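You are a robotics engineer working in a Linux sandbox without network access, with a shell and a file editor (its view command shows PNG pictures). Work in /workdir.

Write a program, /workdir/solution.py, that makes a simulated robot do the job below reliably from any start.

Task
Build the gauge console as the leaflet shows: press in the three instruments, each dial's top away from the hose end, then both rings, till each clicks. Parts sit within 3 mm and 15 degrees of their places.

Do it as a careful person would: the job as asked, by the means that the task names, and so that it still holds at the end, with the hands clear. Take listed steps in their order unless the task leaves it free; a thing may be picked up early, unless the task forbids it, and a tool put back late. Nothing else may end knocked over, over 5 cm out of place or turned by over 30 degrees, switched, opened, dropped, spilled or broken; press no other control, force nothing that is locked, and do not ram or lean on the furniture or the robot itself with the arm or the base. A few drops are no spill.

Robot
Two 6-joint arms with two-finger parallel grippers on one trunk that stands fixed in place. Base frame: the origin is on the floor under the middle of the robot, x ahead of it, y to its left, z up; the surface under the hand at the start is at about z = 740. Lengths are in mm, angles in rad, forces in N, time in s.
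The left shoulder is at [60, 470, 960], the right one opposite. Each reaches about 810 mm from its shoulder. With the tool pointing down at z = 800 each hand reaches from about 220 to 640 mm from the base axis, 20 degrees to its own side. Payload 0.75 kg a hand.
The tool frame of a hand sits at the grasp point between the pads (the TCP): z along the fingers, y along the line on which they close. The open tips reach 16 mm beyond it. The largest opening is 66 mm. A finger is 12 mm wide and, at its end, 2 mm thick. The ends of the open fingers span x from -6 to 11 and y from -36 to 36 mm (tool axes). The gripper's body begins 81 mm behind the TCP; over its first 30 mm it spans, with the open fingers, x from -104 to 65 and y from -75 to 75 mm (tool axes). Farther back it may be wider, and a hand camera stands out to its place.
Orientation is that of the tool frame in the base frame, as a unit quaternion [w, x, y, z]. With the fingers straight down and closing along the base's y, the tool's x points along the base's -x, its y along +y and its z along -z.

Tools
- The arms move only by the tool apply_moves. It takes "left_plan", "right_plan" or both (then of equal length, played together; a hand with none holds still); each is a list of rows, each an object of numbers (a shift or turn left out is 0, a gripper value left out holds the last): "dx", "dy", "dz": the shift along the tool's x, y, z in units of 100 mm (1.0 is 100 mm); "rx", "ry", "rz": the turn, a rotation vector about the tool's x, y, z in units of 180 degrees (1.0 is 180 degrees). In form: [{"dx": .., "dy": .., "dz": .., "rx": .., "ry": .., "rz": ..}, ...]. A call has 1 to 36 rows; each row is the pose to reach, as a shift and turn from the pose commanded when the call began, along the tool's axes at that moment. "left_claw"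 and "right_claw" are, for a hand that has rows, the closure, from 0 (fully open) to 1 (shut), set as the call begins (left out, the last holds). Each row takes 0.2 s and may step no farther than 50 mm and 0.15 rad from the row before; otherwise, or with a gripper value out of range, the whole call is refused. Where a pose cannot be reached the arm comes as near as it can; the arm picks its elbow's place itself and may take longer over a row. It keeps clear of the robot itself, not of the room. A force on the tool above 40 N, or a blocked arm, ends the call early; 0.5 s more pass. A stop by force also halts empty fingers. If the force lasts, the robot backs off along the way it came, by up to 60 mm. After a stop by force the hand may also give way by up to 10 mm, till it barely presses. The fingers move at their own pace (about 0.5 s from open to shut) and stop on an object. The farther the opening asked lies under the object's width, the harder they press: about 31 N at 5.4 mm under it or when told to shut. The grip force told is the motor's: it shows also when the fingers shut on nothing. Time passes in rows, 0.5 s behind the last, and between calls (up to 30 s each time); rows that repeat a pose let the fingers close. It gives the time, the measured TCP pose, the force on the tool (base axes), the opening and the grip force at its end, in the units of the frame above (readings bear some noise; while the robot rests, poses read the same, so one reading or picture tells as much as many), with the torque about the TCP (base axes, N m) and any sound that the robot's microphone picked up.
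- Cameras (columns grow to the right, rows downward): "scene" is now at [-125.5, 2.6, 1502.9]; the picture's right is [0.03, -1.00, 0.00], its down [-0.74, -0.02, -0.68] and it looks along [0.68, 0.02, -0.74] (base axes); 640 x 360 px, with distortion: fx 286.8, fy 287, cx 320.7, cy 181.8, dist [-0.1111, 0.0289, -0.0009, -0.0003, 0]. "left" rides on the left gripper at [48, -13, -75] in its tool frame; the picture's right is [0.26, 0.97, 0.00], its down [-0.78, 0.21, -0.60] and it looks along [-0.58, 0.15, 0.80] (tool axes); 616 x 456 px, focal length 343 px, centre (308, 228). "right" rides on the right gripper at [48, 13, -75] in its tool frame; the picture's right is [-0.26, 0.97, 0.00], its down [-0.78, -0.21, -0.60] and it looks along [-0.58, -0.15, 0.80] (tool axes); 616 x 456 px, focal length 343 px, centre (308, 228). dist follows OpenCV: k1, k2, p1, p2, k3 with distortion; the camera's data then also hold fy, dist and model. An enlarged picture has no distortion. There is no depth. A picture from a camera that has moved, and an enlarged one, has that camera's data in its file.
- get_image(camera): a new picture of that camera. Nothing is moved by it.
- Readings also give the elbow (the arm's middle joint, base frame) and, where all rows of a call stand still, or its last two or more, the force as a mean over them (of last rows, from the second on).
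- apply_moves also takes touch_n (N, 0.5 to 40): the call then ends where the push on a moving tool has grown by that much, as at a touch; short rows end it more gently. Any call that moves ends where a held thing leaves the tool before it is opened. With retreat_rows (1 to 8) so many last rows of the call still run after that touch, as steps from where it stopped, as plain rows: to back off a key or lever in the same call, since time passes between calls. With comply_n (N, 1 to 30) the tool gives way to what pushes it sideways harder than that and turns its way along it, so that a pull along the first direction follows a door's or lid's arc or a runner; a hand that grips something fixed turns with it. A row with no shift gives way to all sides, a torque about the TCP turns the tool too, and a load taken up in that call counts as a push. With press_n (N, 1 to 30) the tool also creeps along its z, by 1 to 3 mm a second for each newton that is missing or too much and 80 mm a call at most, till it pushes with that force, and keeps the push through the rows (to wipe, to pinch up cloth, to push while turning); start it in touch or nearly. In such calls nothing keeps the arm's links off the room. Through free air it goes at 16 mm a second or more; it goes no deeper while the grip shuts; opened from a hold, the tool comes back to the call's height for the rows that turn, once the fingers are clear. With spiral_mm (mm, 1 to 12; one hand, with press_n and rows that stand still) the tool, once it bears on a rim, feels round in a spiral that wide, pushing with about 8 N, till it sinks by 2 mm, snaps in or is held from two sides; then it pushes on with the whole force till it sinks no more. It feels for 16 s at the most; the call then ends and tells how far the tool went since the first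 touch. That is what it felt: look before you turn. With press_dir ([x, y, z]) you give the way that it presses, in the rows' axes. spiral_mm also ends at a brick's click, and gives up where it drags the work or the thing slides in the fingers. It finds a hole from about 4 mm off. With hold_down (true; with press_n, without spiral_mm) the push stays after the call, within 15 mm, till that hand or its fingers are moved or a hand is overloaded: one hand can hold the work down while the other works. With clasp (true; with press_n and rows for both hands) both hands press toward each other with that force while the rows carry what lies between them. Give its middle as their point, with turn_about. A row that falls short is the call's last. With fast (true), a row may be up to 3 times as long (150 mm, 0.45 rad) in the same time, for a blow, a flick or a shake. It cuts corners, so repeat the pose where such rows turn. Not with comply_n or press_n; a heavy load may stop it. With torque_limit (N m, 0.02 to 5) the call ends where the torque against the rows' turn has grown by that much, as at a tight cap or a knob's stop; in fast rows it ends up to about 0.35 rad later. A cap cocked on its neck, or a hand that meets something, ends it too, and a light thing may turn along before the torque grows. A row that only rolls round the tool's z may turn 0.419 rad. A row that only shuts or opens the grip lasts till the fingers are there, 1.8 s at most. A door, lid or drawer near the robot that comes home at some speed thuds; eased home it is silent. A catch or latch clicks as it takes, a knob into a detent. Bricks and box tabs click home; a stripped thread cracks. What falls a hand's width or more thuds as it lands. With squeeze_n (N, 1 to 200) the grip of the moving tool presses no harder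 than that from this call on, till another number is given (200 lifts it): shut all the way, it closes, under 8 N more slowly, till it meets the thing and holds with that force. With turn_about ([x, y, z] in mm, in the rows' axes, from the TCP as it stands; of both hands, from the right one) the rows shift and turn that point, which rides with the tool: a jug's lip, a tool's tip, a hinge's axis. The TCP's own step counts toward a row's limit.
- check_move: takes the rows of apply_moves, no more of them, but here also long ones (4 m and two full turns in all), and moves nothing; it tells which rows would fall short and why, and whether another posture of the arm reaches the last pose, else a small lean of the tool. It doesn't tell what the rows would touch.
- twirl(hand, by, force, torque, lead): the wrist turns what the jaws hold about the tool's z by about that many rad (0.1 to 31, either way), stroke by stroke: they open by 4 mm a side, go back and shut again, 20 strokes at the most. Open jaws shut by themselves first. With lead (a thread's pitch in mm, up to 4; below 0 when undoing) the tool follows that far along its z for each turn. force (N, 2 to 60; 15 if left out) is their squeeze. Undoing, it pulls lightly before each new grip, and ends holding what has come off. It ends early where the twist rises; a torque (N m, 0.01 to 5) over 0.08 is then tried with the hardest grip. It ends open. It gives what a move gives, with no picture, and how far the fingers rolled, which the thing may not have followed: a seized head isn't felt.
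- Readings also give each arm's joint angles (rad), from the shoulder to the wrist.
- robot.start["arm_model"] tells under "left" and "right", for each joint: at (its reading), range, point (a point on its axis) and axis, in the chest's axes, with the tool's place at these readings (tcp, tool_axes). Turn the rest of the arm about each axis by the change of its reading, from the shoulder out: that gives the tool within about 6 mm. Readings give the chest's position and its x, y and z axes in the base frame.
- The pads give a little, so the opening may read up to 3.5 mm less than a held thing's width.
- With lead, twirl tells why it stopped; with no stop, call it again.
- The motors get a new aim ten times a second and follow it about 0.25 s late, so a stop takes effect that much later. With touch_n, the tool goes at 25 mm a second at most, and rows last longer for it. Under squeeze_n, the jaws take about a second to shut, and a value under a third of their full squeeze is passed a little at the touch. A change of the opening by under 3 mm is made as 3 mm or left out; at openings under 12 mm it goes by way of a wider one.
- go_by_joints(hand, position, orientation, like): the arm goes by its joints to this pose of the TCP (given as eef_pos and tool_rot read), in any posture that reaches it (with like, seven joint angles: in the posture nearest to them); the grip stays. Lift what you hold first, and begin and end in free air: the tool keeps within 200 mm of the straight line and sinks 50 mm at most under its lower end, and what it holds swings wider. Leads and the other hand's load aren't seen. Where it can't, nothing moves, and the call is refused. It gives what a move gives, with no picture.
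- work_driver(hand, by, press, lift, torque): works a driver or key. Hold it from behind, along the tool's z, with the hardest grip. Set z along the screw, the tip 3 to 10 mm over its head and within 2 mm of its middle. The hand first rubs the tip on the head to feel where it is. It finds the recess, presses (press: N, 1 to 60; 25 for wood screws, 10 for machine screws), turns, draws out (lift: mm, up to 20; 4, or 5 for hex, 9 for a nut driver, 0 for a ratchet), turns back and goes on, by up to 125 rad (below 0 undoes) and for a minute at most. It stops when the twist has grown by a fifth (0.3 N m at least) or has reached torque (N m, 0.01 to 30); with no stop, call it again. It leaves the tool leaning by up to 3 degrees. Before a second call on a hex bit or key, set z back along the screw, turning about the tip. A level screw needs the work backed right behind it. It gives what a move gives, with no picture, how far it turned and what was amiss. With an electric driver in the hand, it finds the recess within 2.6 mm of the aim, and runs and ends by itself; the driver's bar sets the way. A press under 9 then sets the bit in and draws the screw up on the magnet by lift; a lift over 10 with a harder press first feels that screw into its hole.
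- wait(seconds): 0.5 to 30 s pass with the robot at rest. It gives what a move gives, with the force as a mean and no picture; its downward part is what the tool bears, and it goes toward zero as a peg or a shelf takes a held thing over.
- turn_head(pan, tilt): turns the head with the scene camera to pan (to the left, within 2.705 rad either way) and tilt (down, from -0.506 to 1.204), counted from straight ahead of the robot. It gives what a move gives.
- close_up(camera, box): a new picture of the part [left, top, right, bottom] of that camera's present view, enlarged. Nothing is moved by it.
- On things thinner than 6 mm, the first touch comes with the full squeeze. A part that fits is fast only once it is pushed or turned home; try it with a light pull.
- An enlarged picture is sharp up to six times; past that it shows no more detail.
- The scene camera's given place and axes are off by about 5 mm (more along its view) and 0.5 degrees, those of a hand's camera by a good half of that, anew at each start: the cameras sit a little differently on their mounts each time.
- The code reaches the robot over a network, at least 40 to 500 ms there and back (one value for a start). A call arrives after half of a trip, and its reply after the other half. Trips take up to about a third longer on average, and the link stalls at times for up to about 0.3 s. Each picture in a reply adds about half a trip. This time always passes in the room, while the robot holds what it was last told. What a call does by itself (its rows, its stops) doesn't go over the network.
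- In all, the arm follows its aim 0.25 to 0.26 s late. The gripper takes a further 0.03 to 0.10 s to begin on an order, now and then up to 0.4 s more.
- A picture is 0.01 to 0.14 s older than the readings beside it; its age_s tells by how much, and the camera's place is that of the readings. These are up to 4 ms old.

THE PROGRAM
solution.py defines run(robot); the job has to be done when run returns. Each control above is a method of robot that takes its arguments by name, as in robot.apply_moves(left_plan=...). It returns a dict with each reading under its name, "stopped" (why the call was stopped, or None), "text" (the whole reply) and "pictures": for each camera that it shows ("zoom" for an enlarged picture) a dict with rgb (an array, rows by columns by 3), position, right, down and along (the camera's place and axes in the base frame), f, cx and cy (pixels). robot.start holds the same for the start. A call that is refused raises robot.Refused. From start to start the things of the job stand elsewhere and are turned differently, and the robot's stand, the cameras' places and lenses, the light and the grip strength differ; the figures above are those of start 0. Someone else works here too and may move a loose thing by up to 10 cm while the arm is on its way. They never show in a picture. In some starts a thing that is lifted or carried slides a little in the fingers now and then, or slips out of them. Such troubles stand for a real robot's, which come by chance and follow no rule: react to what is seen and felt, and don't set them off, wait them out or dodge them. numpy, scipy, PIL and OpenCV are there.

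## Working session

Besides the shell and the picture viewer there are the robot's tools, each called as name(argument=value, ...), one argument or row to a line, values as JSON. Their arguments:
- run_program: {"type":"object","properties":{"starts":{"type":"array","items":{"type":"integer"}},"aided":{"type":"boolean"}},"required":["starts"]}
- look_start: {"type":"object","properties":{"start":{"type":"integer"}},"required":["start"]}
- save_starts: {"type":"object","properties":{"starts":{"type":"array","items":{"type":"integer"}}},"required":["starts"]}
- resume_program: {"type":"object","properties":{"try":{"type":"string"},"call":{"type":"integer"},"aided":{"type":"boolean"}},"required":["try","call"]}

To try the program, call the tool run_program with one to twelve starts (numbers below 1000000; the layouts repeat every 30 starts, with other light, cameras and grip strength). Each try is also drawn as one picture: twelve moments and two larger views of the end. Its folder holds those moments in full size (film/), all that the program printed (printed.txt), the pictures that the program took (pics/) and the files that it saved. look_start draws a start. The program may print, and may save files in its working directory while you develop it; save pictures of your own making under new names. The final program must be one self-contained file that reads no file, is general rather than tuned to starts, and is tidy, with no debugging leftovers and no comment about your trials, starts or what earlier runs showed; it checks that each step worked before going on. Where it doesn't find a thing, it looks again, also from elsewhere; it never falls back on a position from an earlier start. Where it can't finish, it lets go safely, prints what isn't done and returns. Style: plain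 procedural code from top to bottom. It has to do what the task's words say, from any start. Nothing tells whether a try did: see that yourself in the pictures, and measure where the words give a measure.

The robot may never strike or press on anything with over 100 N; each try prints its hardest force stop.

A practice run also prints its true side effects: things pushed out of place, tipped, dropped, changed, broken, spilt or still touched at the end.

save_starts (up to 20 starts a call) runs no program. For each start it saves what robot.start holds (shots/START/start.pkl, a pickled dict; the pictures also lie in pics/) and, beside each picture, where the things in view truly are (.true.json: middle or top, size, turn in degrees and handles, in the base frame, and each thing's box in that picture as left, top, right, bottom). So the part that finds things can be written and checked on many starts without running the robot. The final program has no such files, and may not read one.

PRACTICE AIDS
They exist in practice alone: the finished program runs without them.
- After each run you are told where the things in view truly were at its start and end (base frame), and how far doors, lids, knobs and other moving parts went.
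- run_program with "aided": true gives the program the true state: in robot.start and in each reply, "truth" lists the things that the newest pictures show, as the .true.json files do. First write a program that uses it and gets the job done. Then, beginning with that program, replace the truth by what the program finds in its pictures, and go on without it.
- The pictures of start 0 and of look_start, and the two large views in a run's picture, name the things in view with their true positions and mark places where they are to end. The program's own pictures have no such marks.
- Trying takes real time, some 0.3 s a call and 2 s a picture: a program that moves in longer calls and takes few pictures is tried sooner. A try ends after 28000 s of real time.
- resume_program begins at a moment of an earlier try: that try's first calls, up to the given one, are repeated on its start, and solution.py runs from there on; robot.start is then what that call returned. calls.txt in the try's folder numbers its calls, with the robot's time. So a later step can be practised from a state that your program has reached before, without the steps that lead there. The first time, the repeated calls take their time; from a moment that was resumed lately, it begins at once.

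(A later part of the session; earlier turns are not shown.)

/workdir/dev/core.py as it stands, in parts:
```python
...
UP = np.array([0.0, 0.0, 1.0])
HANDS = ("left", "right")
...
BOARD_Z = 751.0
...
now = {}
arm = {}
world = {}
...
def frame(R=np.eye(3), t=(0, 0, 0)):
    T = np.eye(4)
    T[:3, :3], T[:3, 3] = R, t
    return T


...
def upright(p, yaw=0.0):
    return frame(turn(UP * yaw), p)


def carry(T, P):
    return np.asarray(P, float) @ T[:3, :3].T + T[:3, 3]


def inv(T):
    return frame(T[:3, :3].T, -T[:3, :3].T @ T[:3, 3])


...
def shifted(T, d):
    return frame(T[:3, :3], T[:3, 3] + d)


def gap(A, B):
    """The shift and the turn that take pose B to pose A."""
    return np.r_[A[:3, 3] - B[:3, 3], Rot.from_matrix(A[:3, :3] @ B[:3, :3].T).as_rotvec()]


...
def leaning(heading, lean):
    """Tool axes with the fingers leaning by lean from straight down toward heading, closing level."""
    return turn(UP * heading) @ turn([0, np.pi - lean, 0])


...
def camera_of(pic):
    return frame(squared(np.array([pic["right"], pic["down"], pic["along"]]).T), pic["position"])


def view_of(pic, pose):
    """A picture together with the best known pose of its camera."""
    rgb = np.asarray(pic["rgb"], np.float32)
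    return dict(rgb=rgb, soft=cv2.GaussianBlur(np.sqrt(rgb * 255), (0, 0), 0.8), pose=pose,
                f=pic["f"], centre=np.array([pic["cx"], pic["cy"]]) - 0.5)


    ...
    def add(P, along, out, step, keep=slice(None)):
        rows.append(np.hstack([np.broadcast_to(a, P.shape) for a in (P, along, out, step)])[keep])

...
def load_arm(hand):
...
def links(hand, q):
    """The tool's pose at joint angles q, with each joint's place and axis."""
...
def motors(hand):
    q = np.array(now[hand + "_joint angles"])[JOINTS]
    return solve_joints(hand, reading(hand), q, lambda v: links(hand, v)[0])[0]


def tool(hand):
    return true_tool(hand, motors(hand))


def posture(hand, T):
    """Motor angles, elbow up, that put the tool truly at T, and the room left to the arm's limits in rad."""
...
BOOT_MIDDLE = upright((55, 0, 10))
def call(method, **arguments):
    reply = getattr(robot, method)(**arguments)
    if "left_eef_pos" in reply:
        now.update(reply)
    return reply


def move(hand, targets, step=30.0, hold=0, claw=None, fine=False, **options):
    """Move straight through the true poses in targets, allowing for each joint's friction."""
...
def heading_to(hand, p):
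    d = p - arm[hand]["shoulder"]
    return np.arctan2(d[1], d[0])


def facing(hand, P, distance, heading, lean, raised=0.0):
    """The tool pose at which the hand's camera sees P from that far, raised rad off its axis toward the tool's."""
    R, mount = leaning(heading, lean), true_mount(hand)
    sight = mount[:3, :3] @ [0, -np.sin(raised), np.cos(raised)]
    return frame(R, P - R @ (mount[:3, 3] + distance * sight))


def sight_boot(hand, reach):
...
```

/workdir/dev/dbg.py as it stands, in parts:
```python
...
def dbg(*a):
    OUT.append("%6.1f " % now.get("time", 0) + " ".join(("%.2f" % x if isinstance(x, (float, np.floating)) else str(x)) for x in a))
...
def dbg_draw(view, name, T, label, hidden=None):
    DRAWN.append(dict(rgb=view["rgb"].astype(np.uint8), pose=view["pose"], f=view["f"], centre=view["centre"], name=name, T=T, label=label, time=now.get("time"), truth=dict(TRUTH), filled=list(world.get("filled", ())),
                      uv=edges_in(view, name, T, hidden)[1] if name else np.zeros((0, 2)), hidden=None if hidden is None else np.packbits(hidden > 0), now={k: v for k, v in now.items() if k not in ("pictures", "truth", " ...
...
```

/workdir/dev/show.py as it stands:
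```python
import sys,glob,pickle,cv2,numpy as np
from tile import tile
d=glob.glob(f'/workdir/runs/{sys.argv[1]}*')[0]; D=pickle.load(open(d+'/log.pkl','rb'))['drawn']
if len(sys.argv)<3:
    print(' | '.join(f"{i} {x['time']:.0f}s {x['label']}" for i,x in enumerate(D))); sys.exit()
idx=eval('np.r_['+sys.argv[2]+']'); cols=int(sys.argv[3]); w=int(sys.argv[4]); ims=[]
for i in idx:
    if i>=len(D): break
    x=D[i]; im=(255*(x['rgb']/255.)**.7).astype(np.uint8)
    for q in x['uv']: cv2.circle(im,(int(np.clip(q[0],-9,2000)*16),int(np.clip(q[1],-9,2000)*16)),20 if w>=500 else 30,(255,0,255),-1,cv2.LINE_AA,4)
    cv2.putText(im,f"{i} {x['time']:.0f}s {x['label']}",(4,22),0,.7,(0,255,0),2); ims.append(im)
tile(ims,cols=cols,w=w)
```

```bash
cd /workdir/dev; cat ../runs/008_start1/dbg.txt | cut -c1-260 | tail -75; python3 show.py 008; python3 show.py 008 8:28 5 380; cat tile.py
```

```text
   8.6 sight left 0.75 was off [12.12  4.93 -5.78  4.69 -5.15 -4.28] worst 0.23
   8.6 left [463.95  30.38 872.85] (array([ 0.96,  0.73,  1.18, -0.48,  0.9 ,  0.85]), np.float64(0.4886946733170746))
  13.5   mv l err [-1.7 -2.5 -0.4  0.1  0.  -0.6] way [ 1  1  1 -1 -1  1] lag [-2  1 16 -8 -9  7] F [0.6, -0.6, 2.2]
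  13.5 sight left 0.73 was off [ 4.1   1.79  7.54  2.08 -0.17  0.67] worst 2.61
  13.5 left [531.55 113.86 868.34] (array([ 0.6 ,  0.7 ,  1.24,  0.22,  0.87, -0.85]), np.float64(0.5175774360753569))
  16.9   mv l err [ 2.   3.8 14.6 -1.  -0.8  0.6] way [-1 -1  1  1 -1 -1] lag [ 2  2  1 -8 -7  1] F [-1.8, 1.4, -0.6]
  16.9 sight left 0.75 was off [-5.01 -3.77 -0.8   0.81  0.63 -0.36] worst 3.75
  16.9 left [522.96  64.52 847.97] (array([ 0.77,  0.7 ,  1.36, -0.17,  0.49,  0.02]), np.float64(0.3935502487336502))
  19.4   mv l err [ -2.8  -2.7 -13.9   1.1   0.5  -0.8] way [ 1  1  1 -1 -1  1] lag [-1  4 12 -7 -8 11] F [0.9, -0.8, 2.2]
  19.4 sight left 0.69 was off [-0.25 -0.8   0.28  0.51  0.67 -0.27] worst 4.14
  19.4 left [-1.85 -0.42 -0.36  7.67 -0.38  1.5   0.17 -0.02 -0.21] [ 4.58  8.73  0.72  5.41 -1.04 -1.46]
  22.6   mv l err [-0.2 -0.2  3.8 -0.9 -0.7  0.4] way [-1 -1  1  1  1 -1] lag [ -1 -12   6 -10   8   5] F [4.2, -1.5, -0.6]
  22.6 right [474.2  -43.56 919.87] (array([ 0.8 ,  0.85,  0.71, -0.01,  1.44,  0.05]), np.float64(0.3717221614402836))
  25.8   mv r err [ 2.8  0.8 -5.7 -0.9  0.5 -0.3] way [ 1  1 -1 -1  1  1] lag [  2 -20  43   1 -26  -4] F [-4.8, -3.5, 0.2]
  25.8 sight right 0.87 was off [-4.4   1.18 -5.27  0.15  0.8   2.53] worst 0.09
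  25.8 right [529.75 -84.91 874.67] (array([ 0.59,  0.75,  1.12,  0.35,  0.95, -0.86]), np.float64(0.4705642761814801))
  31.1   mv r err [-2.4 -5.  -1.9  0.1  0.1 -0.4] way [-1 -1  1  1 -1 -1] lag [  2 -35  21   2 -13  -5] F [3.6, 1.9, -1.2]
  31.1 sight right 0.87 was off [-1.36  3.35 -0.38 -0.02  0.24  0.33] worst 0.58
  31.1 right [473.44   6.49 868.04] (array([ 0.94,  0.87,  0.92, -0.31,  1.03,  0.76]), np.float64(0.3543820204887005))
  34.5   mv r err [-3.   3.4  0.6  0.1 -0.3  0.6] way [ 1  1 -1 -1  1  1] lag [-1 -1  0 -1  1  2] F [-3.4, -3.9, 0.2]
  34.5 sight right 0.86 was off [ 0.7  -0.47  0.62 -0.28  0.13  0.07] worst 0.85
  34.5 right [520.98 -29.12 846.69] (array([ 0.76,  0.77,  1.22,  0.01,  0.56, -0.04]), np.float64(0.44943055534161347))
  37.1   mv r err [ 2.2 -5.4 -0.4 -0.2  0.6 -0.7] way [-1 -1  1  1 -1 -1] lag [  4 -30  14   2 -16  -6] F [4.1, 3.6, -1.8]
  37.1 sight right 0.87 was off [ 0.52 -0.41  0.09 -0.16  0.16  0.08] worst 0.87
  37.1 right [ 0.28 -0.29  0.13 -0.85 -0.71  2.83  0.1   0.01  0.1 ] [-1.14  1.28  0.96  0.67  0.79 -1.08]
  40.4   mv r err [-1.8  5.4  3.   0.9 -0.7  0.2] way [-1 -1  1  0  1 -1] lag [ -7 -17   9  -9   3  -9] F [2.8, 1.1, 0.7]
  42.7   mv l err [ 0.7 -2.8 -4.   0.1  0.1 -0.2] way [ 1  1 -1 -1 -1  1] lag [  1   5   1 -17  -2  12] F [-3.2, 2.3, -0.3]
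  43.9   mv l err [0.2 2.7 0.3 0.5 0.1 0.2] way [ 1  1  1 -1 -1  1] lag [  3   7  18 -14  -9  12] F [0.1, 0.1, 0.8]
  43.9 part [531.91 143.3  754.57] 50.15 0.67 ([530.0, 145.0, 765.0], -40.0, 0)
  45.2   mv l err [ 0.8 -0.6  0.3  0.2  0.1 -0.1] way [-1  1 -1 -1 -1  1] lag [ -2   2  10 -18 -17  21] F [-2.8, 1.8, 1.2]
  46.4   mv l err [ 2.  -0.9 -0.3 -0.2 -0.3  0.4] way [ 0  1  1 -1 -1  1] lag [ -2  -3  31 -14 -17  11] F [0.6, -0.8, 1.4]
  47.1   mv l err [ 1.4 -2.2  2.5 -0.3 -0.1 -0.7] way [ 0 -1  1  0  0 -1] lag [ -1 -31  27 -22 -14  21] F [2.5, -2.2, -1.7]
  47.1    ! get_image None [] {'taken': ''}
  49.1   mv l err [-0.   1.3  1.  -0.  -0.1  0.2] way [0 0 0 0 0 0] lag [  0 -27  21 -19 -13  15] F [1.3, -0.3, 0.0]
  49.1 width 50.50 29.20 ([530.0, 144.0, 766.0], -40.0, 0)
  50.5   mv l err [-1.5 -0.8 -3.4 -0.5  0.4  0.4] way [ 0 -1 -1  1  1 -1] lag [  0 -35  10 -15  -3  15] F [-0.9, -0.3, -3.7]
  50.5    ! get_image None [] {'taken': ''}
  50.5 watch -0.16 (np.float64(10.841458817771827), np.float64(73.40437245477759), 270, np.float64(1.0471975511965976), 0.5)
  54.4   mv r err [ 4.8 -0.9 -4.5 -0.2 -0.   0.3] way [ 1  1 -1  1  1 -1] lag [  2 -34  73   5 -32 -17] F [-4.7, -2.0, -1.2]
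  54.4 boot by watcher [ 0.25 -0.26 -0.21  0.01 -0.    0.06]
  56.7   mv l err [ 0.6 -0.3 -0.5  0.1 -0.2  0.2] way [ 1  1 -1  1 -1 -1] lag [  1  -8  12  -6 -14   6] F [-3.8, 4.3, -1.5]
  57.9   mv l err [-2.   1.2 -3.3  0.4  0.6  0. ] way [-1  1  1  1 -1 -1] lag [ -4 -11  26  -8 -20   6] F [-1.8, 1.5, -0.9]
  57.9 hover part-seat [-2.47  0.98 15.16 -0.38  0.38  0.99] model [-2.34  1.39 17.49] 0.56 ([522.0, 20.0, 787.0], -90.0, 0)
  58.8   mv l err [-0.4  0.1  1.  -0.2 -0.   0.4] way [-1  1 -1  0  1 -1] lag [-5 -8  4 -7 -3 -2] F [-3.4, 5.0, -0.2]
  58.8 hover part-seat [-0.4  -0.06 16.85 -0.21  0.14  0.29] model [-0.37 -0.02 16.83] 0.52 ([524.0, 19.0, 789.0], -90.0, 0)
  59.7   mv l err [ 0.4 -0.2  1.7 -0.3  0.3  0.1] way [ 0  1 -1  0  0 -1] lag [ -3  -9  10 -15  -8   9] F [-3.3, 4.3, -1.0]
  59.7 hover part-seat [ 0.29  0.21 16.79 -0.08  0.3   0.32] model [ 0.19 -0.39 17.45] 0.55 ([525.0, 19.0, 789.0], -90.0, 0)
  60.8   mv l err [ 0.9  0.5  1.1  0.2 -0.1 -0.2] way [ 1 -1  1  0 -1  0] lag [  2 -38  35 -13 -25  12] F [2.2, -2.3, -3.0]
  60.8 hover part-seat [ 1.21  0.14 17.34  0.1  -0.14 -0.23] model [ 0.98  0.66 16.89] 0.52 ([526.0, 19.0, 790.0], -91.0, 0)
  60.8    ! get_image None [] {'taken': ''}
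  63.4   mv l err [-0.9  0.5 -2.1  0.1  0.2  0. ] way [ 1  1  1  0 -1  1] lag [  0 -12  23 -13 -15   8] F [-2.2, 2.2, 0.0]
  63.4 down 13 part-seat [-0.8  -0.1  11.23  0.06 -0.11 -1.05] model [-1.02  0.62 10.95] 0.51 ([524.0, 20.0, 783.0], -91.0, 0)
  65.1   mv l err [ 2.9 -3.   4.6 -0.3 -0.4 -0.1] way [ 0  1 -1  0 -1  0] lag [  0 -20  34 -11 -24   9] F [0.8, -0.2, -1.4]
  65.1 down 10 part-seat [ 2.81 -2.26 14.   -0.07 -0.49 -0.71] model [ 3.18 -3.15 14.57] 0.51 ([528.0, 16.0, 787.0], -91.0, 1)
  66.9   mv l err [-0.5  1.1  0.1  0.4  0.1 -0.1] way [-1 -1  1  0 -1  0] lag [ -4 -47  41  -8 -22   8] F [5.6, -5.9, -2.0]
  66.9 down 7 part-seat [ 0.01  0.45  7.72 -0.54 -0.77 -0.19] model [-0.59  1.34  7.07] 0.58 ([524.0, 20.0, 779.0], -91.0, 1)
  69.4   mv l err [-0.8  2.3 -1.2  0.2  0.1  0.2] way [ 0  1  1  0 -1  0] lag [ -3 -17  26  -6 -15   6] F [-0.1, 0.9, -0.9]
  69.4 down 4 part-seat [-0.44  1.14  3.54 -0.82 -0.86 -0.84] model [-0.9   2.37  2.83] 0.54 ([524.0, 22.0, 775.0], -90.0, 1)
  71.2   mv l err [ 0.2  0.6  4.3 -0.   0.   0.1] way [ 1  1 -1  0  0  0] lag [  1 -14  19  -7 -23   6] F [-5.4, 5.6, -0.3]
  71.2 down 1 part-seat [ 0.6  -0.68  6.24 -0.98 -0.93 -1.06] model [0.2  0.6  5.29] 0.54 ([525.0, 20.0, 778.0], -91.0, 1)
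  71.2    ! get_image None [] {'taken': ''}
  73.4   mv l err [ 1.6 -2.5 -5.1 -0.5 -0.4 -0.1] way [0 0 0 0 0 0] lag [  0 -14  19  -6 -15   6] F [-8.7, 8.6, 10.0]
  73.4 press 10 part-seat [ 1.75 -3.3   0.92 -0.16  0.22 -0.01] model [ 2.05 -2.24  0.17] 0.52 ([526.0, 17.0, 772.0], -91.0, 0)
  75.5   mv l err [ 2.4 -2.3 -3.7 -0.6 -0.8 -0.1] way [0 0 0 0 0 0] lag [  0 -14  26 -10 -15   6] F [-12.6, 12.9, 17.9]
  75.5 press 20 part-seat [ 2.23 -3.85  0.87 -0.03  0.29 -0.4 ] model [ 4.93 -4.91 -3.45] 0.47 ([526.0, 17.0, 772.0], -90.0, 1)
  77.7    ! apply_moves None [] {'heard': 'snap'}
  77.7   mv l err [ 3.2 -2.8 -8.  -0.4 -0.7  0.2] way [0 0 0 0 0 0] lag [  0 -14  19 -10 -15   9] F [-15.8, 16.0, 25.3]
  77.7 press 30 part-seat [  2.28  -3.88  -4.88  -2.75   0.43 115.34] model [  8.59  -7.93 -11.38] 0.21 ([527.0, 17.0, 770.0], -90.0, 0)
  78.7    ! apply_moves stopped in row 1 (left hand): the force on the tool passed its limit at 40 N (the readings are from after the stop); the commanded pose is now the measured one [] {'stops so far': '1, the hardest at 40 N', 'stopped in row 1 (left hand)'
  78.7   mv l err [-3.7 -5.5  0.7 -0.9  0.3  0.1] way [0 0 0 0 0 0] lag [  0 -14  19  -6 -15   9] F [-1.9, 2.5, 4.0]
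  78.7 open part-seat [ 3.11 -7.9  -6.24  0.39 -1.31 22.99] model [  4.73 -14.02 -10.72] 0.19 ([527.0, 17.0, 770.0], -90.0, 0)
  80.4    ! apply_moves None [] {'stops so far': '1, the hardest at 40 N'}
  80.4   mv l err [-2.   3.8 -0.2  0.8  0.2 -0.1] way [ 0 -1 -1  0  1  0] lag [  0 -34   3   2 -10   8] F [0.1, -0.1, -1.4]
  80.4 ([527.0, 17.0, 772.0], -90.0, 0)
  80.4 cpu 10.72
0 9s boot 0.75 | 1 14s boot 0.73 | 2 17s boot 0.75 | 3 19s boot 0.69 | 4 26s boot 0.87 | 5 31s boot 0.87 | 6 34s boot 0.86 | 7 37s boot 0.87 | 8 44s pressure gauge 0.54 | 9 47s open | 10 50s lifted | 11 54s 0.80 | 12 58s pressure gauge 0.56 | 13 59s pressure gauge 0.52 | 14 60s pressure gauge 0.55 | 15 61s pressure gauge 0.52 | 16 61s hover | 17 63s pressure gauge 0.51 | 18 65s pressure gauge 0.51 | 19 67s pressure gauge 0.58 | 20 69s pressure gauge 0.54 | 21 71s pressure gauge 0.54 | 22 71s down | 23 73s pressure gauge 0.52 | 24 76s pressure gauge 0.47 | 25 78s pressure gauge 0.21 | 26 79s pressure gauge 0.19 | 27 80s pressure gauge 0.53
import sys
from PIL import Image, ImageDraw
def tile(files, out='/tmp/a.png', cols=3, w=None):
    ims=[Image.open(f).convert('RGB') if isinstance(f,str) else Image.fromarray(f) for f in files]
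    if w: ims=[i.resize((w,int(i.height*w/i.width)),Image.LANCZOS) for i in ims]
    cw=max(i.width for i in ims); ch=max(i.height for i in ims)
    W=Image.new('RGB',(cw*min(cols,len(ims)),ch*((len(ims)+cols-1)//cols)))
    for k,i in enumerate(ims):
        W.paste(i,((k%cols)*cw,(k//cols)*ch))
        if isinstance(files[k],str): ImageDraw.Draw(W).text(((k%cols)*cw+3,(k//cols)*ch+3),files[k].split('/')[-1],fill=(255,0,255))
    W.save(out)
if __name__=='__main__':
    tile(sys.argv[3:],cols=int(sys.argv[1]),w=int(sys.argv[2]) or None)
```

View /tmp/a.png

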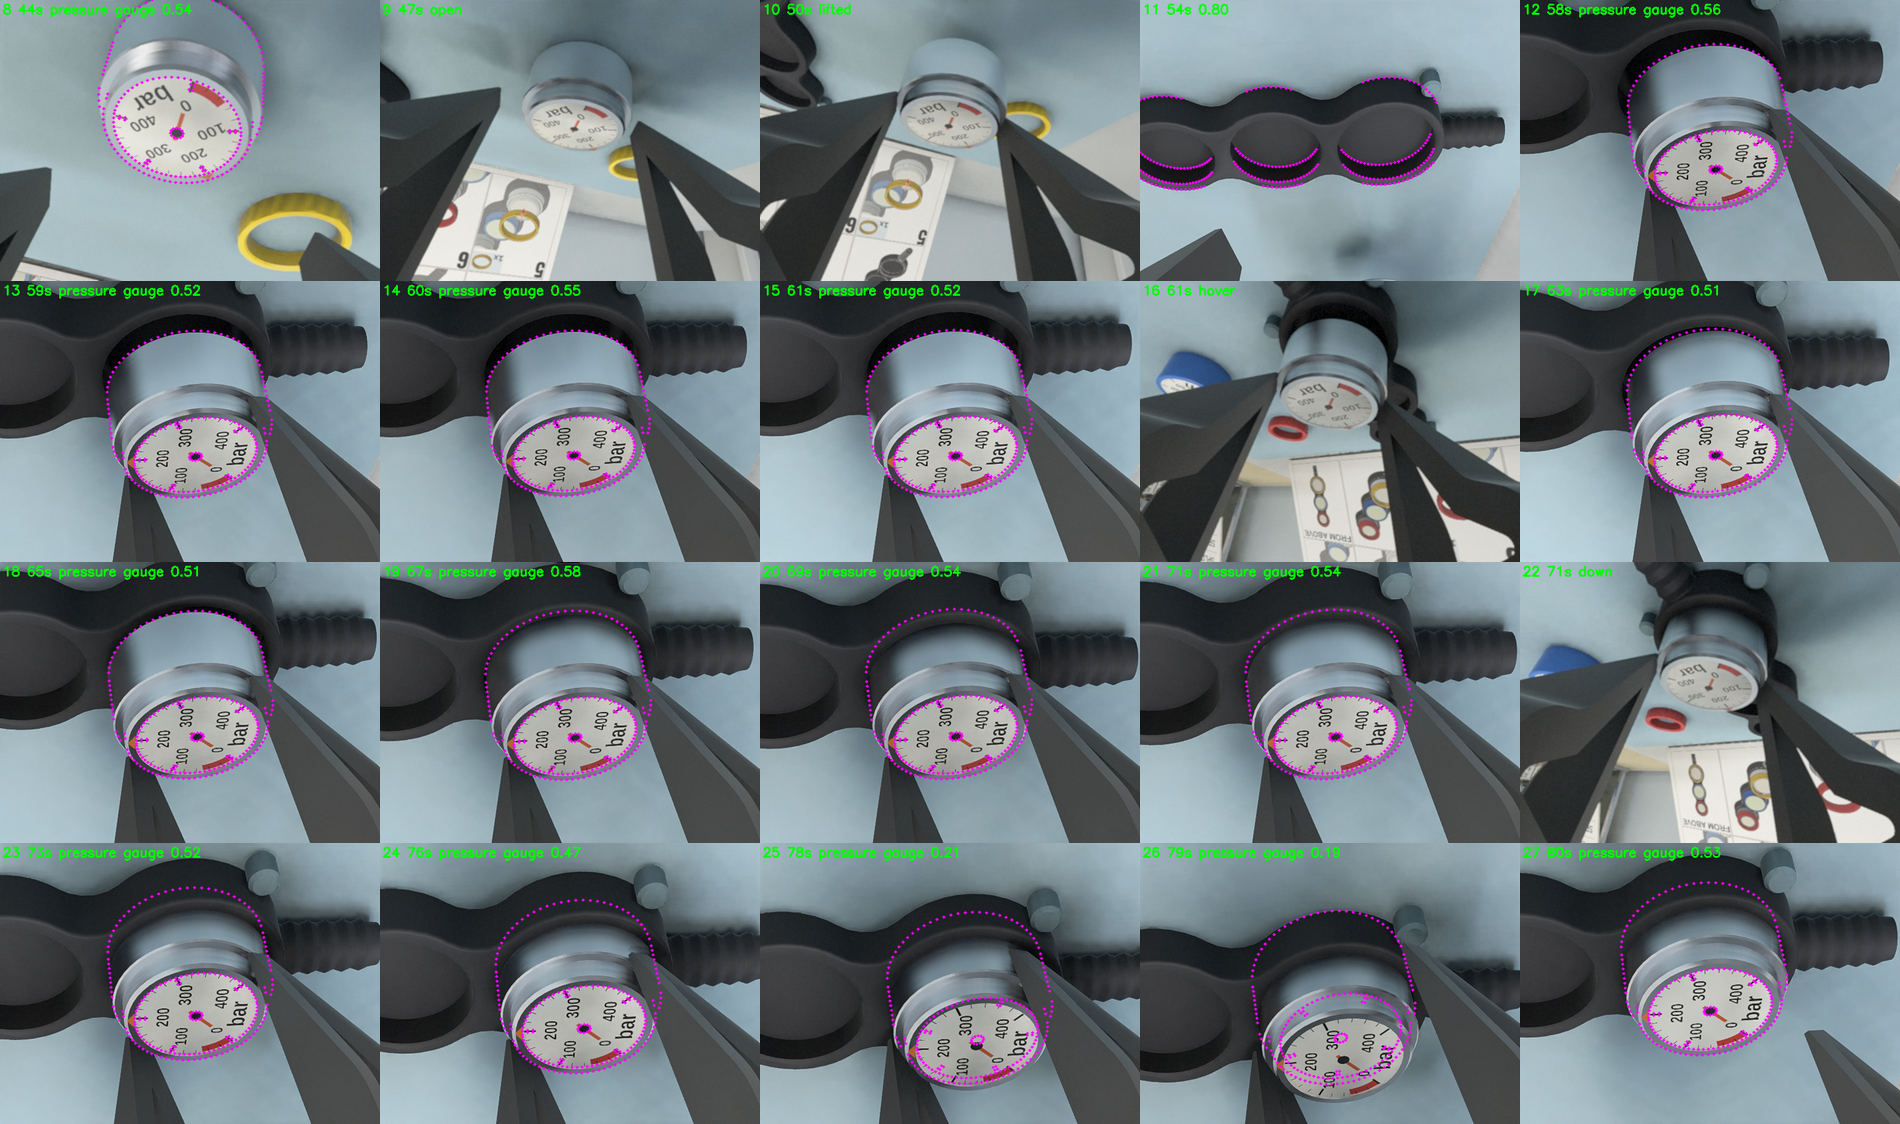

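View /workdir/start0/pics/000_scene.png

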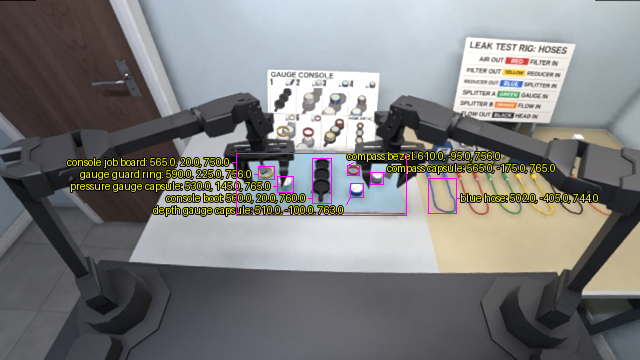

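```bash
cd /workdir/dev; python3 - <<'E'
import json,glob,pickle,numpy as np
S=set()
for s in range(30):
    f=glob.glob(f'../shots/{s}/pics/*scene*.true.json')
    t=json.load(open(f[0]))
    t=t if isinstance(t,list) else t.get('things',t)
    S.add(tuple(sorted((x['name'][:8],tuple(x.get('centre',x.get('top'))),x.get('yaw')) for x in t if 'hose' not in x['name'])))
print(len(S)); 
for x in S: print(x)
st=pickle.load(open('../shots/3/start.pkl','rb'))
print({k:(v if k!='rgb' else v.shape) for k,v in st['pictures']['scene'].items()})
E
ls ../runs/006_start1/pics | head -30; cat ../runs/006_start1/pics/006_zoom.json; python3 tile.py 2 900 ../runs/006_start1/pics/006_zoom.png ../runs/006_start1/pics/008_zoom.png
```

```text
3
(('compass ', (565.0, -175.0, 765.0), -60.0), ('compass ', (610.0, -95.0, 756.0), 90.0), ('console ', (560.0, 20.0, 760.0), -90.0), ('depth ga', (510.0, -100.0, 763.0), -155.0), ('gauge gu', (590.0, 225.0, 756.0), 90.0), ('pressure', (530.0, 145.0, 765.0), -40.0))
(('compass ', (565.0, -175.0, 765.0), -60.0), ('compass ', (610.0, -95.0, 756.0), 90.0), ('depth ga', (510.0, -100.0, 763.0), -155.0), ('gauge gu', (590.0, 225.0, 756.0), 90.0), ('pressure', (530.0, 145.0, 765.0), -40.0))
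(('compass ', (565.0, -175.0, 765.0), -60.0), ('compass ', (610.0, -95.0, 756.0), 90.0), ('console ', (560.0, 20.0, 760.0), -90.0), ('console ', (565.0, 20.0, 750.0), -90.0), ('depth ga', (510.0, -100.0, 763.0), -155.0), ('gauge gu', (590.0, 225.0, 756.0), 90.0), ('pressure', (530.0, 145.0, 765.0), -40.0))
{'position': array([-124.4,  -15.5, 1507. ]), 'right': array([-0.1834, -0.983 ,  0.    ]), 'down': array([-0.6912,  0.129 , -0.711 ]), 'along': array([ 0.699 , -0.1304, -0.7032]), 'f': 273.0, 'cx': 320.7, 'cy': 181.8, 'fy': 273.1, 'dist': array([-0.1111,  0.0289, -0.0009, -0.0003,  0.    ]), 'model': 'radial', 'age_s': 0.018, 'rgb': (360, 640, 3)}
000_left.json
000_left.png
000_right.json
000_right.png
000_scene.json
000_scene.png
005_scene.json
005_scene.png
006_zoom.json
006_zoom.png
007_scene.json
007_scene.png
008_zoom.json
008_zoom.png
010_left.json
010_left.png
011_zoom.json
011_zoom.png
013_left.json
013_left.png
014_zoom.json
014_zoom.png
016_left.json
016_left.png
017_zoom.json
017_zoom.png
020_left.json
020_left.png
021_zoom.json
021_zoom.png
{"position": [-123.9, 0.0, 1505.3], "right": [-0.0002, -1.0, 0.0], "down": [-0.7173, 0.0002, -0.6967], "along": [0.6967, -0.0002, -0.7173], "f": 2021.9, "cx": 365.4, "cy": 125.7, "age_s": 0.049}
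```

View /tmp/a.png

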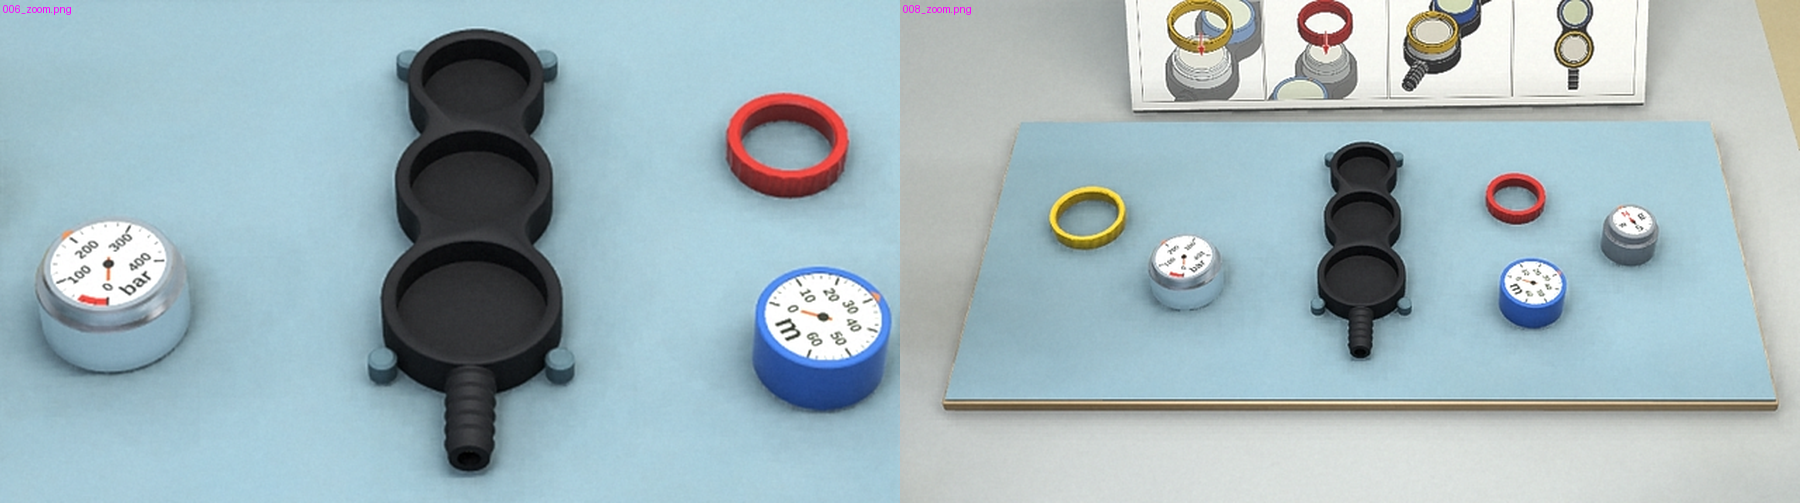

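```bash
cd /workdir/dev; cat > e5.py <<'E'

def park(hand):
    s = arm[hand]["shoulder"]
    P = np.array([380, s[1] * 0.7, 950])
    move(hand, [frame(leaning(heading_to(hand, P), 0.1), P)])

def scene(box):
    pic = call("close_up", camera="scene", box=box)["pictures"]["zoom"]
    v = view_of(pic, camera_of(pic)); dbg_draw(v, None, None, "scene")

def jmove(h, dq, n=1, hold=1):
    a = arm[h]; q = motors(h)
    start = links(h, q + a["lag"])[0]; rows = []
    for k in range(1, n + 1):
        local = gap(inv(start) @ links(h, q + a["lag"] + dq * k / n)[0], np.eye(4)) / np.repeat([100, np.pi], 3)
        rows.append(dict(zip(("dx", "dy", "dz", "rx", "ry", "rz"), local.tolist())))
    call("apply_moves", **{h + "_plan": rows + rows[-1:] * hold})
    q2 = motors(h); a["lag"] = a["lag"] + dq - (q2 - q)
    T, places, axes = links(h, q2)
    J = np.vstack([np.cross(axes, T[:3, 3] - places).T / 1000, axes.T])
    tau = J.T @ np.r_[now[h + "_contact_force"], now[h + "_moment"]]
    dbg("J", h, "cmd", (dq * 1e3).round(1), "dq", ((q2 - q) * 1e3).round(1), "lag", (a["lag"] * 1e3).round(1), "tau", tau)

def run(r):
    global robot
    robot = r
    now.update(r.start)
    for h in HANDS: load_arm(h)
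    world["boot"] = upright((525, 20, BOARD_Z))
    call("turn_head", pan=0.0, tilt=0.8)
    for h in HANDS: park(h)
    scene([180, 105, 460, 262])
    scene([215, 130, 425, 248])
    scene([215, 150, 325, 212]); scene([310, 150, 420, 212])
    middle = carry(world["boot"], BOOT_MIDDLE[:3, 3])
    for h in HANDS:
        p = call("get_image", camera=h)["pictures"][h]
        dbg_draw(view_of(p, arm[h]["mount"]), None, None, "fingers " + h)
        a = heading_to(h, middle)
        for k, (dist, da, lean, raised) in enumerate(((290, 0, 0.15, 0.1), (250, 0.5, 0.45, 0.2), (240, -0.5, 0.45, 0.2), (200, 0, 0.6, 0.3), (190, 0.25, 0.8, 0.15))):
            T = facing(h, middle, dist, a + da, lean, raised)
            if posture(h, T)[1] < 0.05: dbg("skip", h, k); continue
            move(h, [T], hold=2)
            sight_boot(h, 70 if k == 0 else 25 if k < 3 else 10)
        dbg(h, np.degrees(arm[h]["errors"][:9]), arm[h]["errors"][9:15])
        w = np.array([1, -1, 1, 1, -1, 1]) * np.array([15, 50, 40, 25, 25, 25]) * 1e-3
        for f, n in ((1, 2), (-1, 2), (-0.2, 1), (-0.05, 1), (-0.05, 1), (1.2, 4), (0.1, 1)):
            jmove(h, w * f, n)
        sight_boot(h, 10)
        jmove(h, -w * 1.0, 2)
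        sight_boot(h, 10)
        move(h, [shifted(tool(h), UP * 60)])
        park(h)
E
cat core.py e5.py dbg.py > ../solution.py
```

```text
(no output)
```

run_program(
  starts=[2,3,4,5,6,7,8,9,10,11],
)

```text
start 2: the program ran to its end; ended at 81 s after 53 calls; force stops 0; side effects: none; picture: runs/009_start2/film.png
truly, at the start (base frame, mm): pressure gauge capsule middle [530.0, 145.0, 765.0], turned -40.0 degrees; depth gauge capsule middle [510.0, -100.0, 763.0], turned -155.0 degrees; compass capsule middle [565.0, -175.0, 765.0], turned -60.0 degrees; gauge guard ring middle [590.0, 225.0, 756.0], turned 90.0 degrees; compass bezel middle [610.0, -95.0, 756.0], turned 90.0 degrees; console boot middle [560.0, 20.0, 760.0], turned -90.0 degrees; console job board middle [565.0, 20.0, 750.0], turned -90.0 degrees; blue hose middle [502.0, -405.0, 744.0]; blue hose plug middle [607.0, -373.0, 747.0], turned -90.0 degrees; blue hose plug middle [607.0, -437.0, 747.0], turned -90.0 degrees
truly, at the end (base frame, mm): pressure gauge capsule middle [530.0, 145.0, 765.0], turned -40.0 degrees; depth gauge capsule middle [510.0, -100.0, 763.0], turned -155.0 degrees; compass capsule middle [565.0, -175.0, 765.0], turned -60.0 degrees; gauge guard ring middle [590.0, 225.0, 756.0], turned 90.0 degrees; compass bezel middle [610.0, -95.0, 756.0], turned 90.0 degrees; blue hose middle [502.0, -405.0, 744.0]; blue hose plug middle [607.0, -373.0, 747.0], turned -90.0 degrees; red hose middle [502.0, -523.0, 744.0]; red hose plug middle [607.0, -491.0, 747.0], turned -90.0 degrees; red hose plug middle [607.0, -555.0, 747.0], turned -90.0 degrees; green hose middle [502.0, -641.0, 744.0]; console boot middle [560.0, 20.0, 760.0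], turned -90.0 degrees; console job board middle [565.0, 20.0, 750.0], turned -90.0 degrees; green hose plug middle [607.0, -609.0, 747.0], turned -90.0 degrees

start 3: the program ran to its end; ended at 74 s after 53 calls; force stops 0; side effects: none; picture: runs/009_start3/film.png
truly, at the start (base frame, mm): pressure gauge capsule middle [530.0, 145.0, 765.0], turned -40.0 degrees; depth gauge capsule middle [510.0, -100.0, 763.0], turned -155.0 degrees; compass capsule middle [565.0, -175.0, 765.0], turned -60.0 degrees; gauge guard ring middle [590.0, 225.0, 756.0], turned 90.0 degrees; compass bezel middle [610.0, -95.0, 756.0], turned 90.0 degrees; console boot middle [560.0, 20.0, 760.0], turned -90.0 degrees; console job board middle [565.0, 20.0, 750.0], turned -90.0 degrees
truly, at the end (base frame, mm): pressure gauge capsule middle [530.0, 145.0, 765.0], turned -40.0 degrees; depth gauge capsule middle [510.0, -100.0, 763.0], turned -155.0 degrees; compass capsule middle [565.0, -175.0, 765.0], turned -60.0 degrees; gauge guard ring middle [590.0, 225.0, 756.0], turned 90.0 degrees; compass bezel middle [610.0, -95.0, 756.0], turned 90.0 degrees; blue hose middle [502.0, -405.0, 744.0]; blue hose plug middle [608.0, -373.0, 747.0], turned -90.0 degrees; red hose middle [502.0, -523.0, 744.0]; red hose plug middle [608.0, -491.0, 747.0], turned -90.0 degrees; red hose plug middle [608.0, -555.0, 747.0], turned -90.0 degrees; green hose middle [503.0, -641.0, 744.0]; green hose plug middle [608.0, -609.0, 747.0], turned -90.0 degrees; console boot middle [560.0, 20.0, 760.0], turned -90.0 degrees; console job board middle [565.0, 20.0, 750.0], turned -90.0 degrees

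start 4: the program ran to its end; ended at 73 s after 53 calls; force stops 0; side effects: none; picture: runs/009_start4/film.png
truly, at the start (base frame, mm): pressure gauge capsule middle [530.0, 145.0, 765.0], turned -40.0 degrees; depth gauge capsule middle [510.0, -100.0, 763.0], turned -155.0 degrees; compass capsule middle [565.0, -175.0, 765.0], turned -60.0 degrees; gauge guard ring middle [590.0, 225.0, 756.0], turned 90.0 degrees; compass bezel middle [610.0, -95.0, 756.0], turned 90.0 degrees; console boot middle [560.0, 20.0, 760.0], turned -90.0 degrees; blue hose middle [502.0, -405.0, 744.0]; console job board middle [565.0, 20.0, 750.0], turned -90.0 degrees; blue hose plug middle [607.0, -373.0, 747.0], turned -90.0 degrees; blue hose plug middle [607.0, -437.0, 747.0], turned -90.0 degrees; red hose middle [502.0, -523.0, 744.0]
truly, at the end (base frame, mm): pressure gauge capsule middle [530.0, 145.0, 765.0], turned -40.0 degrees; depth gauge capsule middle [510.0, -100.0, 763.0], turned -155.0 degrees; compass capsule middle [565.0, -175.0, 765.0], turned -60.0 degrees; gauge guard ring middle [590.0, 225.0, 756.0], turned 90.0 degrees; compass bezel middle [610.0, -95.0, 756.0], turned 90.0 degrees; blue hose middle [502.0, -405.0, 744.0]; blue hose plug middle [607.0, -373.0, 747.0], turned -90.0 degrees; red hose middle [502.0, -523.0, 744.0]; red hose plug middle [607.0, -555.0, 747.0], turned -90.0 degrees; green hose middle [502.0, -641.0, 744.0]; console boot middle [560.0, 20.0, 760.0], turned -90.0 degrees; green hose plug middle [607.0, -609.0, 747.0], turned -90.0 degrees; console job board middle [565.0, 20.0, 750.0], turned -90.0 degrees

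start 5: the program ran to its end; ended at 73 s after 53 calls; force stops 0; side effects: none; picture: runs/009_start5/film.png
truly, at the start (base frame, mm): pressure gauge capsule middle [530.0, 145.0, 765.0], turned -40.0 degrees; depth gauge capsule middle [510.0, -100.0, 763.0], turned -155.0 degrees; compass capsule middle [565.0, -175.0, 765.0], turned -60.0 degrees; gauge guard ring middle [590.0, 225.0, 756.0], turned 90.0 degrees; compass bezel middle [610.0, -95.0, 756.0], turned 90.0 degrees; console boot middle [560.0, 20.0, 760.0], turned -90.0 degrees; console job board middle [565.0, 20.0, 750.0], turned -90.0 degrees; blue hose middle [502.0, -405.0, 744.0]; blue hose plug middle [607.0, -373.0, 747.0], turned -90.0 degrees
truly, at the end (base frame, mm): pressure gauge capsule middle [530.0, 145.0, 765.0], turned -40.0 degrees; depth gauge capsule middle [510.0, -100.0, 763.0], turned -155.0 degrees; compass capsule middle [565.0, -175.0, 765.0], turned -60.0 degrees; gauge guard ring middle [590.0, 225.0, 756.0], turned 90.0 degrees; compass bezel middle [610.0, -95.0, 756.0], turned 90.0 degrees; blue hose middle [502.0, -405.0, 744.0]; red hose middle [502.0, -523.0, 744.0]; blue hose plug middle [607.0, -373.0, 747.0], turned -90.0 degrees; red hose plug middle [607.0, -555.0, 747.0], turned -90.0 degrees; green hose middle [502.0, -641.0, 744.0]; green hose plug middle [607.0, -609.0, 747.0], turned -90.0 degrees; console boot middle [560.0, 20.0, 760.0], turned -90.0 degrees; console job board middle [565.0, 20.0, 750.0], turned -90.0 degrees

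start 6: the program ran to its end; ended at 67 s after 53 calls; force stops 0; side effects: none; picture: runs/009_start6/film.png
truly, at the start (base frame, mm): pressure gauge capsule middle [530.0, 145.0, 765.0], turned -40.0 degrees; depth gauge capsule middle [510.0, -100.0, 763.0], turned -155.0 degrees; compass capsule middle [565.0, -175.0, 765.0], turned -60.0 degrees; gauge guard ring middle [590.0, 225.0, 756.0], turned 90.0 degrees; compass bezel middle [610.0, -95.0, 756.0], turned 90.0 degrees; console boot middle [560.0, 20.0, 760.0], turned -90.0 degrees; console job board middle [565.0, 20.0, 750.0], turned -90.0 degrees; blue hose middle [502.0, -405.0, 744.0]; blue hose plug middle [607.0, -373.0, 747.0], turned -90.0 degrees
truly, at the end (base frame, mm): pressure gauge capsule middle [530.0, 145.0, 765.0], turned -40.0 degrees; depth gauge capsule middle [510.0, -100.0, 763.0], turned -155.0 degrees; compass capsule middle [565.0, -175.0, 765.0], turned -60.0 degrees; gauge guard ring middle [590.0, 225.0, 756.0], turned 90.0 degrees; compass bezel middle [610.0, -95.0, 756.0], turned 90.0 degrees; blue hose middle [502.0, -405.0, 744.0]; blue hose plug middle [607.0, -373.0, 747.0], turned -90.0 degrees; red hose middle [502.0, -523.0, 744.0]; red hose plug middle [607.0, -491.0, 747.0], turned -90.0 degrees; red hose plug middle [607.0, -555.0, 747.0], turned -90.0 degrees; green hose middle [502.0, -641.0, 744.0]; console boot middle [560.0, 20.0, 760.0], turned -90.0 degrees; green hose plug middle [607.0, -609.0, 747.0], turned -90.0 degrees; console job board middle [565.0, 20.0, 750.0], turned -90.0 degrees

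start 7: the program ran to its end; ended at 74 s after 53 calls; force stops 0; side effects: none; picture: runs/009_start7/film.png
truly, at the start (base frame, mm): pressure gauge capsule middle [530.0, 145.0, 765.0], turned -40.0 degrees; depth gauge capsule middle [510.0, -100.0, 763.0], turned -155.0 degrees; compass capsule middle [565.0, -175.0, 765.0], turned -60.0 degrees; gauge guard ring middle [590.0, 225.0, 756.0], turned 90.0 degrees; compass bezel middle [610.0, -95.0, 756.0], turned 90.0 degrees; console boot middle [560.0, 20.0, 760.0], turned -90.0 degrees; console job board middle [565.0, 20.0, 750.0], turned -90.0 degrees
truly, at the end (base frame, mm): pressure gauge capsule middle [530.0, 145.0, 765.0], turned -40.0 degrees; depth gauge capsule middle [510.0, -100.0, 763.0], turned -155.0 degrees; compass capsule middle [565.0, -175.0, 765.0], turned -60.0 degrees; gauge guard ring middle [590.0, 225.0, 756.0], turned 90.0 degrees; compass bezel middle [610.0, -95.0, 756.0], turned 90.0 degrees; blue hose middle [502.0, -405.0, 744.0]; blue hose plug middle [607.0, -373.0, 747.0], turned -90.0 degrees; red hose middle [502.0, -523.0, 744.0]; red hose plug middle [607.0, -491.0, 747.0], turned -90.0 degrees; red hose plug middle [607.0, -555.0, 747.0], turned -90.0 degrees; green hose middle [502.0, -641.0, 744.0]; console boot middle [560.0, 20.0, 760.0], turned -90.0 degrees; green hose plug middle [607.0, -609.0, 747.0], turned -90.0 degrees; console job board middle [565.0, 20.0, 750.0], turned -90.0 degrees

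start 8: the program ran to its end; ended at 71 s after 53 calls; force stops 0; side effects: none; picture: runs/009_start8/film.png
truly, at the start (base frame, mm): pressure gauge capsule middle [530.0, 145.0, 765.0], turned -40.0 degrees; depth gauge capsule middle [510.0, -100.0, 763.0], turned -155.0 degrees; compass capsule middle [565.0, -175.0, 765.0], turned -60.0 degrees; gauge guard ring middle [590.0, 225.0, 756.0], turned 90.0 degrees; compass bezel middle [610.0, -95.0, 756.0], turned 90.0 degrees; yellow hose middle [502.0, -759.0, 744.0]; green hose middle [502.0, -641.0, 744.0]; console boot middle [560.0, 20.0, 760.0], turned -90.0 degrees; console job board middle [565.0, 20.0, 750.0], turned -90.0 degrees; black hose middle [502.0, -877.0, 744.0]; red hose middle [502.0, -523.0, 744.0]; yellow hose plug middle [607.0, -727.0, 747.0], turned -90.0 degrees; green hose plug middle [607.0, -673.0, 747.0], turned -90.0 degrees; yellow hose plug middle [607.0, -791.0, 747.0], turned -90.0 degrees; green hose plug middle [607.0, -609.0, 747.0], turned -90.0 degrees; black hose plug middle [607.0, -845.0, 747.0], turned -90.0 degrees
truly, at the end (base frame, mm): pressure gauge capsule middle [530.0, 145.0, 765.0], turned -40.0 degrees; depth gauge capsule middle [510.0, -100.0, 763.0], turned -155.0 degrees; compass capsule middle [565.0, -175.0, 765.0], turned -60.0 degrees; gauge guard ring middle [590.0, 225.0, 756.0], turned 90.0 degrees; compass bezel middle [610.0, -95.0, 756.0], turned 90.0 degrees; blue hose middle [502.0, -405.0, 744.0]; blue hose plug middle [607.0, -373.0, 747.0], turned -90.0 degrees; red hose middle [502.0, -523.0, 744.0]; red hose plug middle [607.0, -491.0, 747.0], turned -90.0 degrees; red hose plug middle [607.0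, -555.0, 747.0], turned -90.0 degrees; green hose middle [502.0, -641.0, 744.0]; console boot middle [560.0, 20.0, 760.0], turned -90.0 degrees; green hose plug middle [607.0, -609.0, 747.0], turned -90.0 degrees; console job board middle [565.0, 20.0, 750.0], turned -90.0 degrees

start 9: the program ran to its end; ended at 71 s after 53 calls; force stops 0; side effects: none; picture: runs/009_start9/film.png
truly, at the start (base frame, mm): pressure gauge capsule middle [530.0, 145.0, 765.0], turned -40.0 degrees; depth gauge capsule middle [510.0, -100.0, 763.0], turned -155.0 degrees; compass capsule middle [565.0, -175.0, 765.0], turned -60.0 degrees; gauge guard ring middle [590.0, 225.0, 756.0], turned 90.0 degrees; compass bezel middle [610.0, -95.0, 756.0], turned 90.0 degrees; yellow hose middle [502.0, -759.0, 744.0]; green hose middle [503.0, -641.0, 744.0]; black hose middle [503.0, -877.0, 744.0]; red hose middle [502.0, -523.0, 744.0]; yellow hose plug middle [608.0, -727.0, 747.0], turned -90.0 degrees; green hose plug middle [608.0, -673.0, 747.0], turned -90.0 degrees; yellow hose plug middle [608.0, -791.0, 747.0], turned -90.0 degrees; console boot middle [560.0, 20.0, 760.0], turned -90.0 degrees; green hose plug middle [608.0, -609.0, 747.0], turned -90.0 degrees
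truly, at the end (base frame, mm): pressure gauge capsule middle [530.0, 145.0, 765.0], turned -40.0 degrees; depth gauge capsule middle [510.0, -100.0, 763.0], turned -155.0 degrees; compass capsule middle [565.0, -175.0, 765.0], turned -60.0 degrees; gauge guard ring middle [590.0, 225.0, 756.0], turned 90.0 degrees; compass bezel middle [610.0, -95.0, 756.0], turned 90.0 degrees; blue hose middle [502.0, -405.0, 744.0]; blue hose plug middle [608.0, -373.0, 747.0], turned -90.0 degrees; red hose middle [502.0, -523.0, 744.0]; red hose plug middle [608.0, -491.0, 747.0], turned -90.0 degrees; red hose plug middle [608.0, -555.0, 747.0], turned -90.0 degrees; green hose middle [503.0, -641.0, 744.0]; console boot middle [560.0, 20.0, 760.0], turned -90.0 degrees; green hose plug middle [608.0, -609.0, 747.0], turned -90.0 degrees; console job board middle [565.0, 20.0, 750.0], turned -90.0 degrees

start 10: the program ran to its end; ended at 70 s after 53 calls; force stops 0; side effects: none; picture: runs/009_start10/film.png
truly, at the start (base frame, mm): pressure gauge capsule middle [530.0, 145.0, 765.0], turned -40.0 degrees; depth gauge capsule middle [510.0, -100.0, 763.0], turned -155.0 degrees; compass capsule middle [565.0, -175.0, 765.0], turned -60.0 degrees; gauge guard ring middle [590.0, 225.0, 756.0], turned 90.0 degrees; compass bezel middle [610.0, -95.0, 756.0], turned 90.0 degrees; blue hose middle [502.0, -405.0, 744.0]; console boot middle [560.0, 20.0, 760.0], turned -90.0 degrees; console job board middle [565.0, 20.0, 750.0], turned -90.0 degrees; blue hose plug middle [608.0, -373.0, 747.0], turned -90.0 degrees; blue hose plug middle [608.0, -437.0, 747.0], turned -90.0 degrees; red hose middle [502.0, -523.0, 744.0]
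truly, at the end (base frame, mm): pressure gauge capsule middle [530.0, 145.0, 765.0], turned -40.0 degrees; depth gauge capsule middle [510.0, -100.0, 763.0], turned -155.0 degrees; compass capsule middle [565.0, -175.0, 765.0], turned -60.0 degrees; gauge guard ring middle [590.0, 225.0, 756.0], turned 90.0 degrees; compass bezel middle [610.0, -95.0, 756.0], turned 90.0 degrees; blue hose middle [502.0, -405.0, 744.0]; blue hose plug middle [608.0, -373.0, 747.0], turned -90.0 degrees; red hose middle [502.0, -523.0, 744.0]; red hose plug middle [608.0, -491.0, 747.0], turned -90.0 degrees; red hose plug middle [608.0, -555.0, 747.0], turned -90.0 degrees; green hose middle [503.0, -641.0, 744.0]; console boot middle [560.0, 20.0, 760.0], turned -90.0 degrees; console job board middle [565.0, 20.0, 750.0], turned -90.0 degrees; green hose plug middle [608.0, -609.0, 747.0], turned -90.0 degrees

start 11: the program ran to its end; ended at 79 s after 53 calls; force stops 0; side effects: none; picture: runs/009_start11/film.png
truly, at the start (base frame, mm): pressure gauge capsule middle [530.0, 145.0, 765.0], turned -40.0 degrees; depth gauge capsule middle [510.0, -100.0, 763.0], turned -155.0 degrees; compass capsule middle [565.0, -175.0, 765.0], turned -60.0 degrees; gauge guard ring middle [590.0, 225.0, 756.0], turned 90.0 degrees; compass bezel middle [610.0, -95.0, 756.0], turned 90.0 degrees; console boot middle [560.0, 20.0, 760.0], turned -90.0 degrees; console job board middle [565.0, 20.0, 750.0], turned -90.0 degrees; blue hose middle [502.0, -405.0, 744.0]
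truly, at the end (base frame, mm): pressure gauge capsule middle [499.0, 230.0, 765.0], turned -49.0 degrees; depth gauge capsule middle [510.0, -100.0, 763.0], turned -155.0 degrees; compass capsule middle [565.0, -175.0, 765.0], turned -60.0 degrees; gauge guard ring middle [590.0, 225.0, 756.0], turned 90.0 degrees; compass bezel middle [610.0, -95.0, 756.0], turned 90.0 degrees; blue hose middle [502.0, -405.0, 744.0]; red hose middle [502.0, -523.0, 744.0]; blue hose plug middle [607.0, -373.0, 747.0], turned -90.0 degrees; red hose plug middle [607.0, -491.0, 747.0], turned -90.0 degrees; red hose plug middle [607.0, -555.0, 747.0], turned -90.0 degrees; green hose middle [502.0, -641.0, 744.0]; console boot middle [560.0, 20.0, 760.0], turned -90.0 degrees; green hose plug middle [607.0, -609.0, 747.0], turned -90.0 degrees; console job board middle [565.0, 20.0, 750.0], turned -90.0 degrees
```

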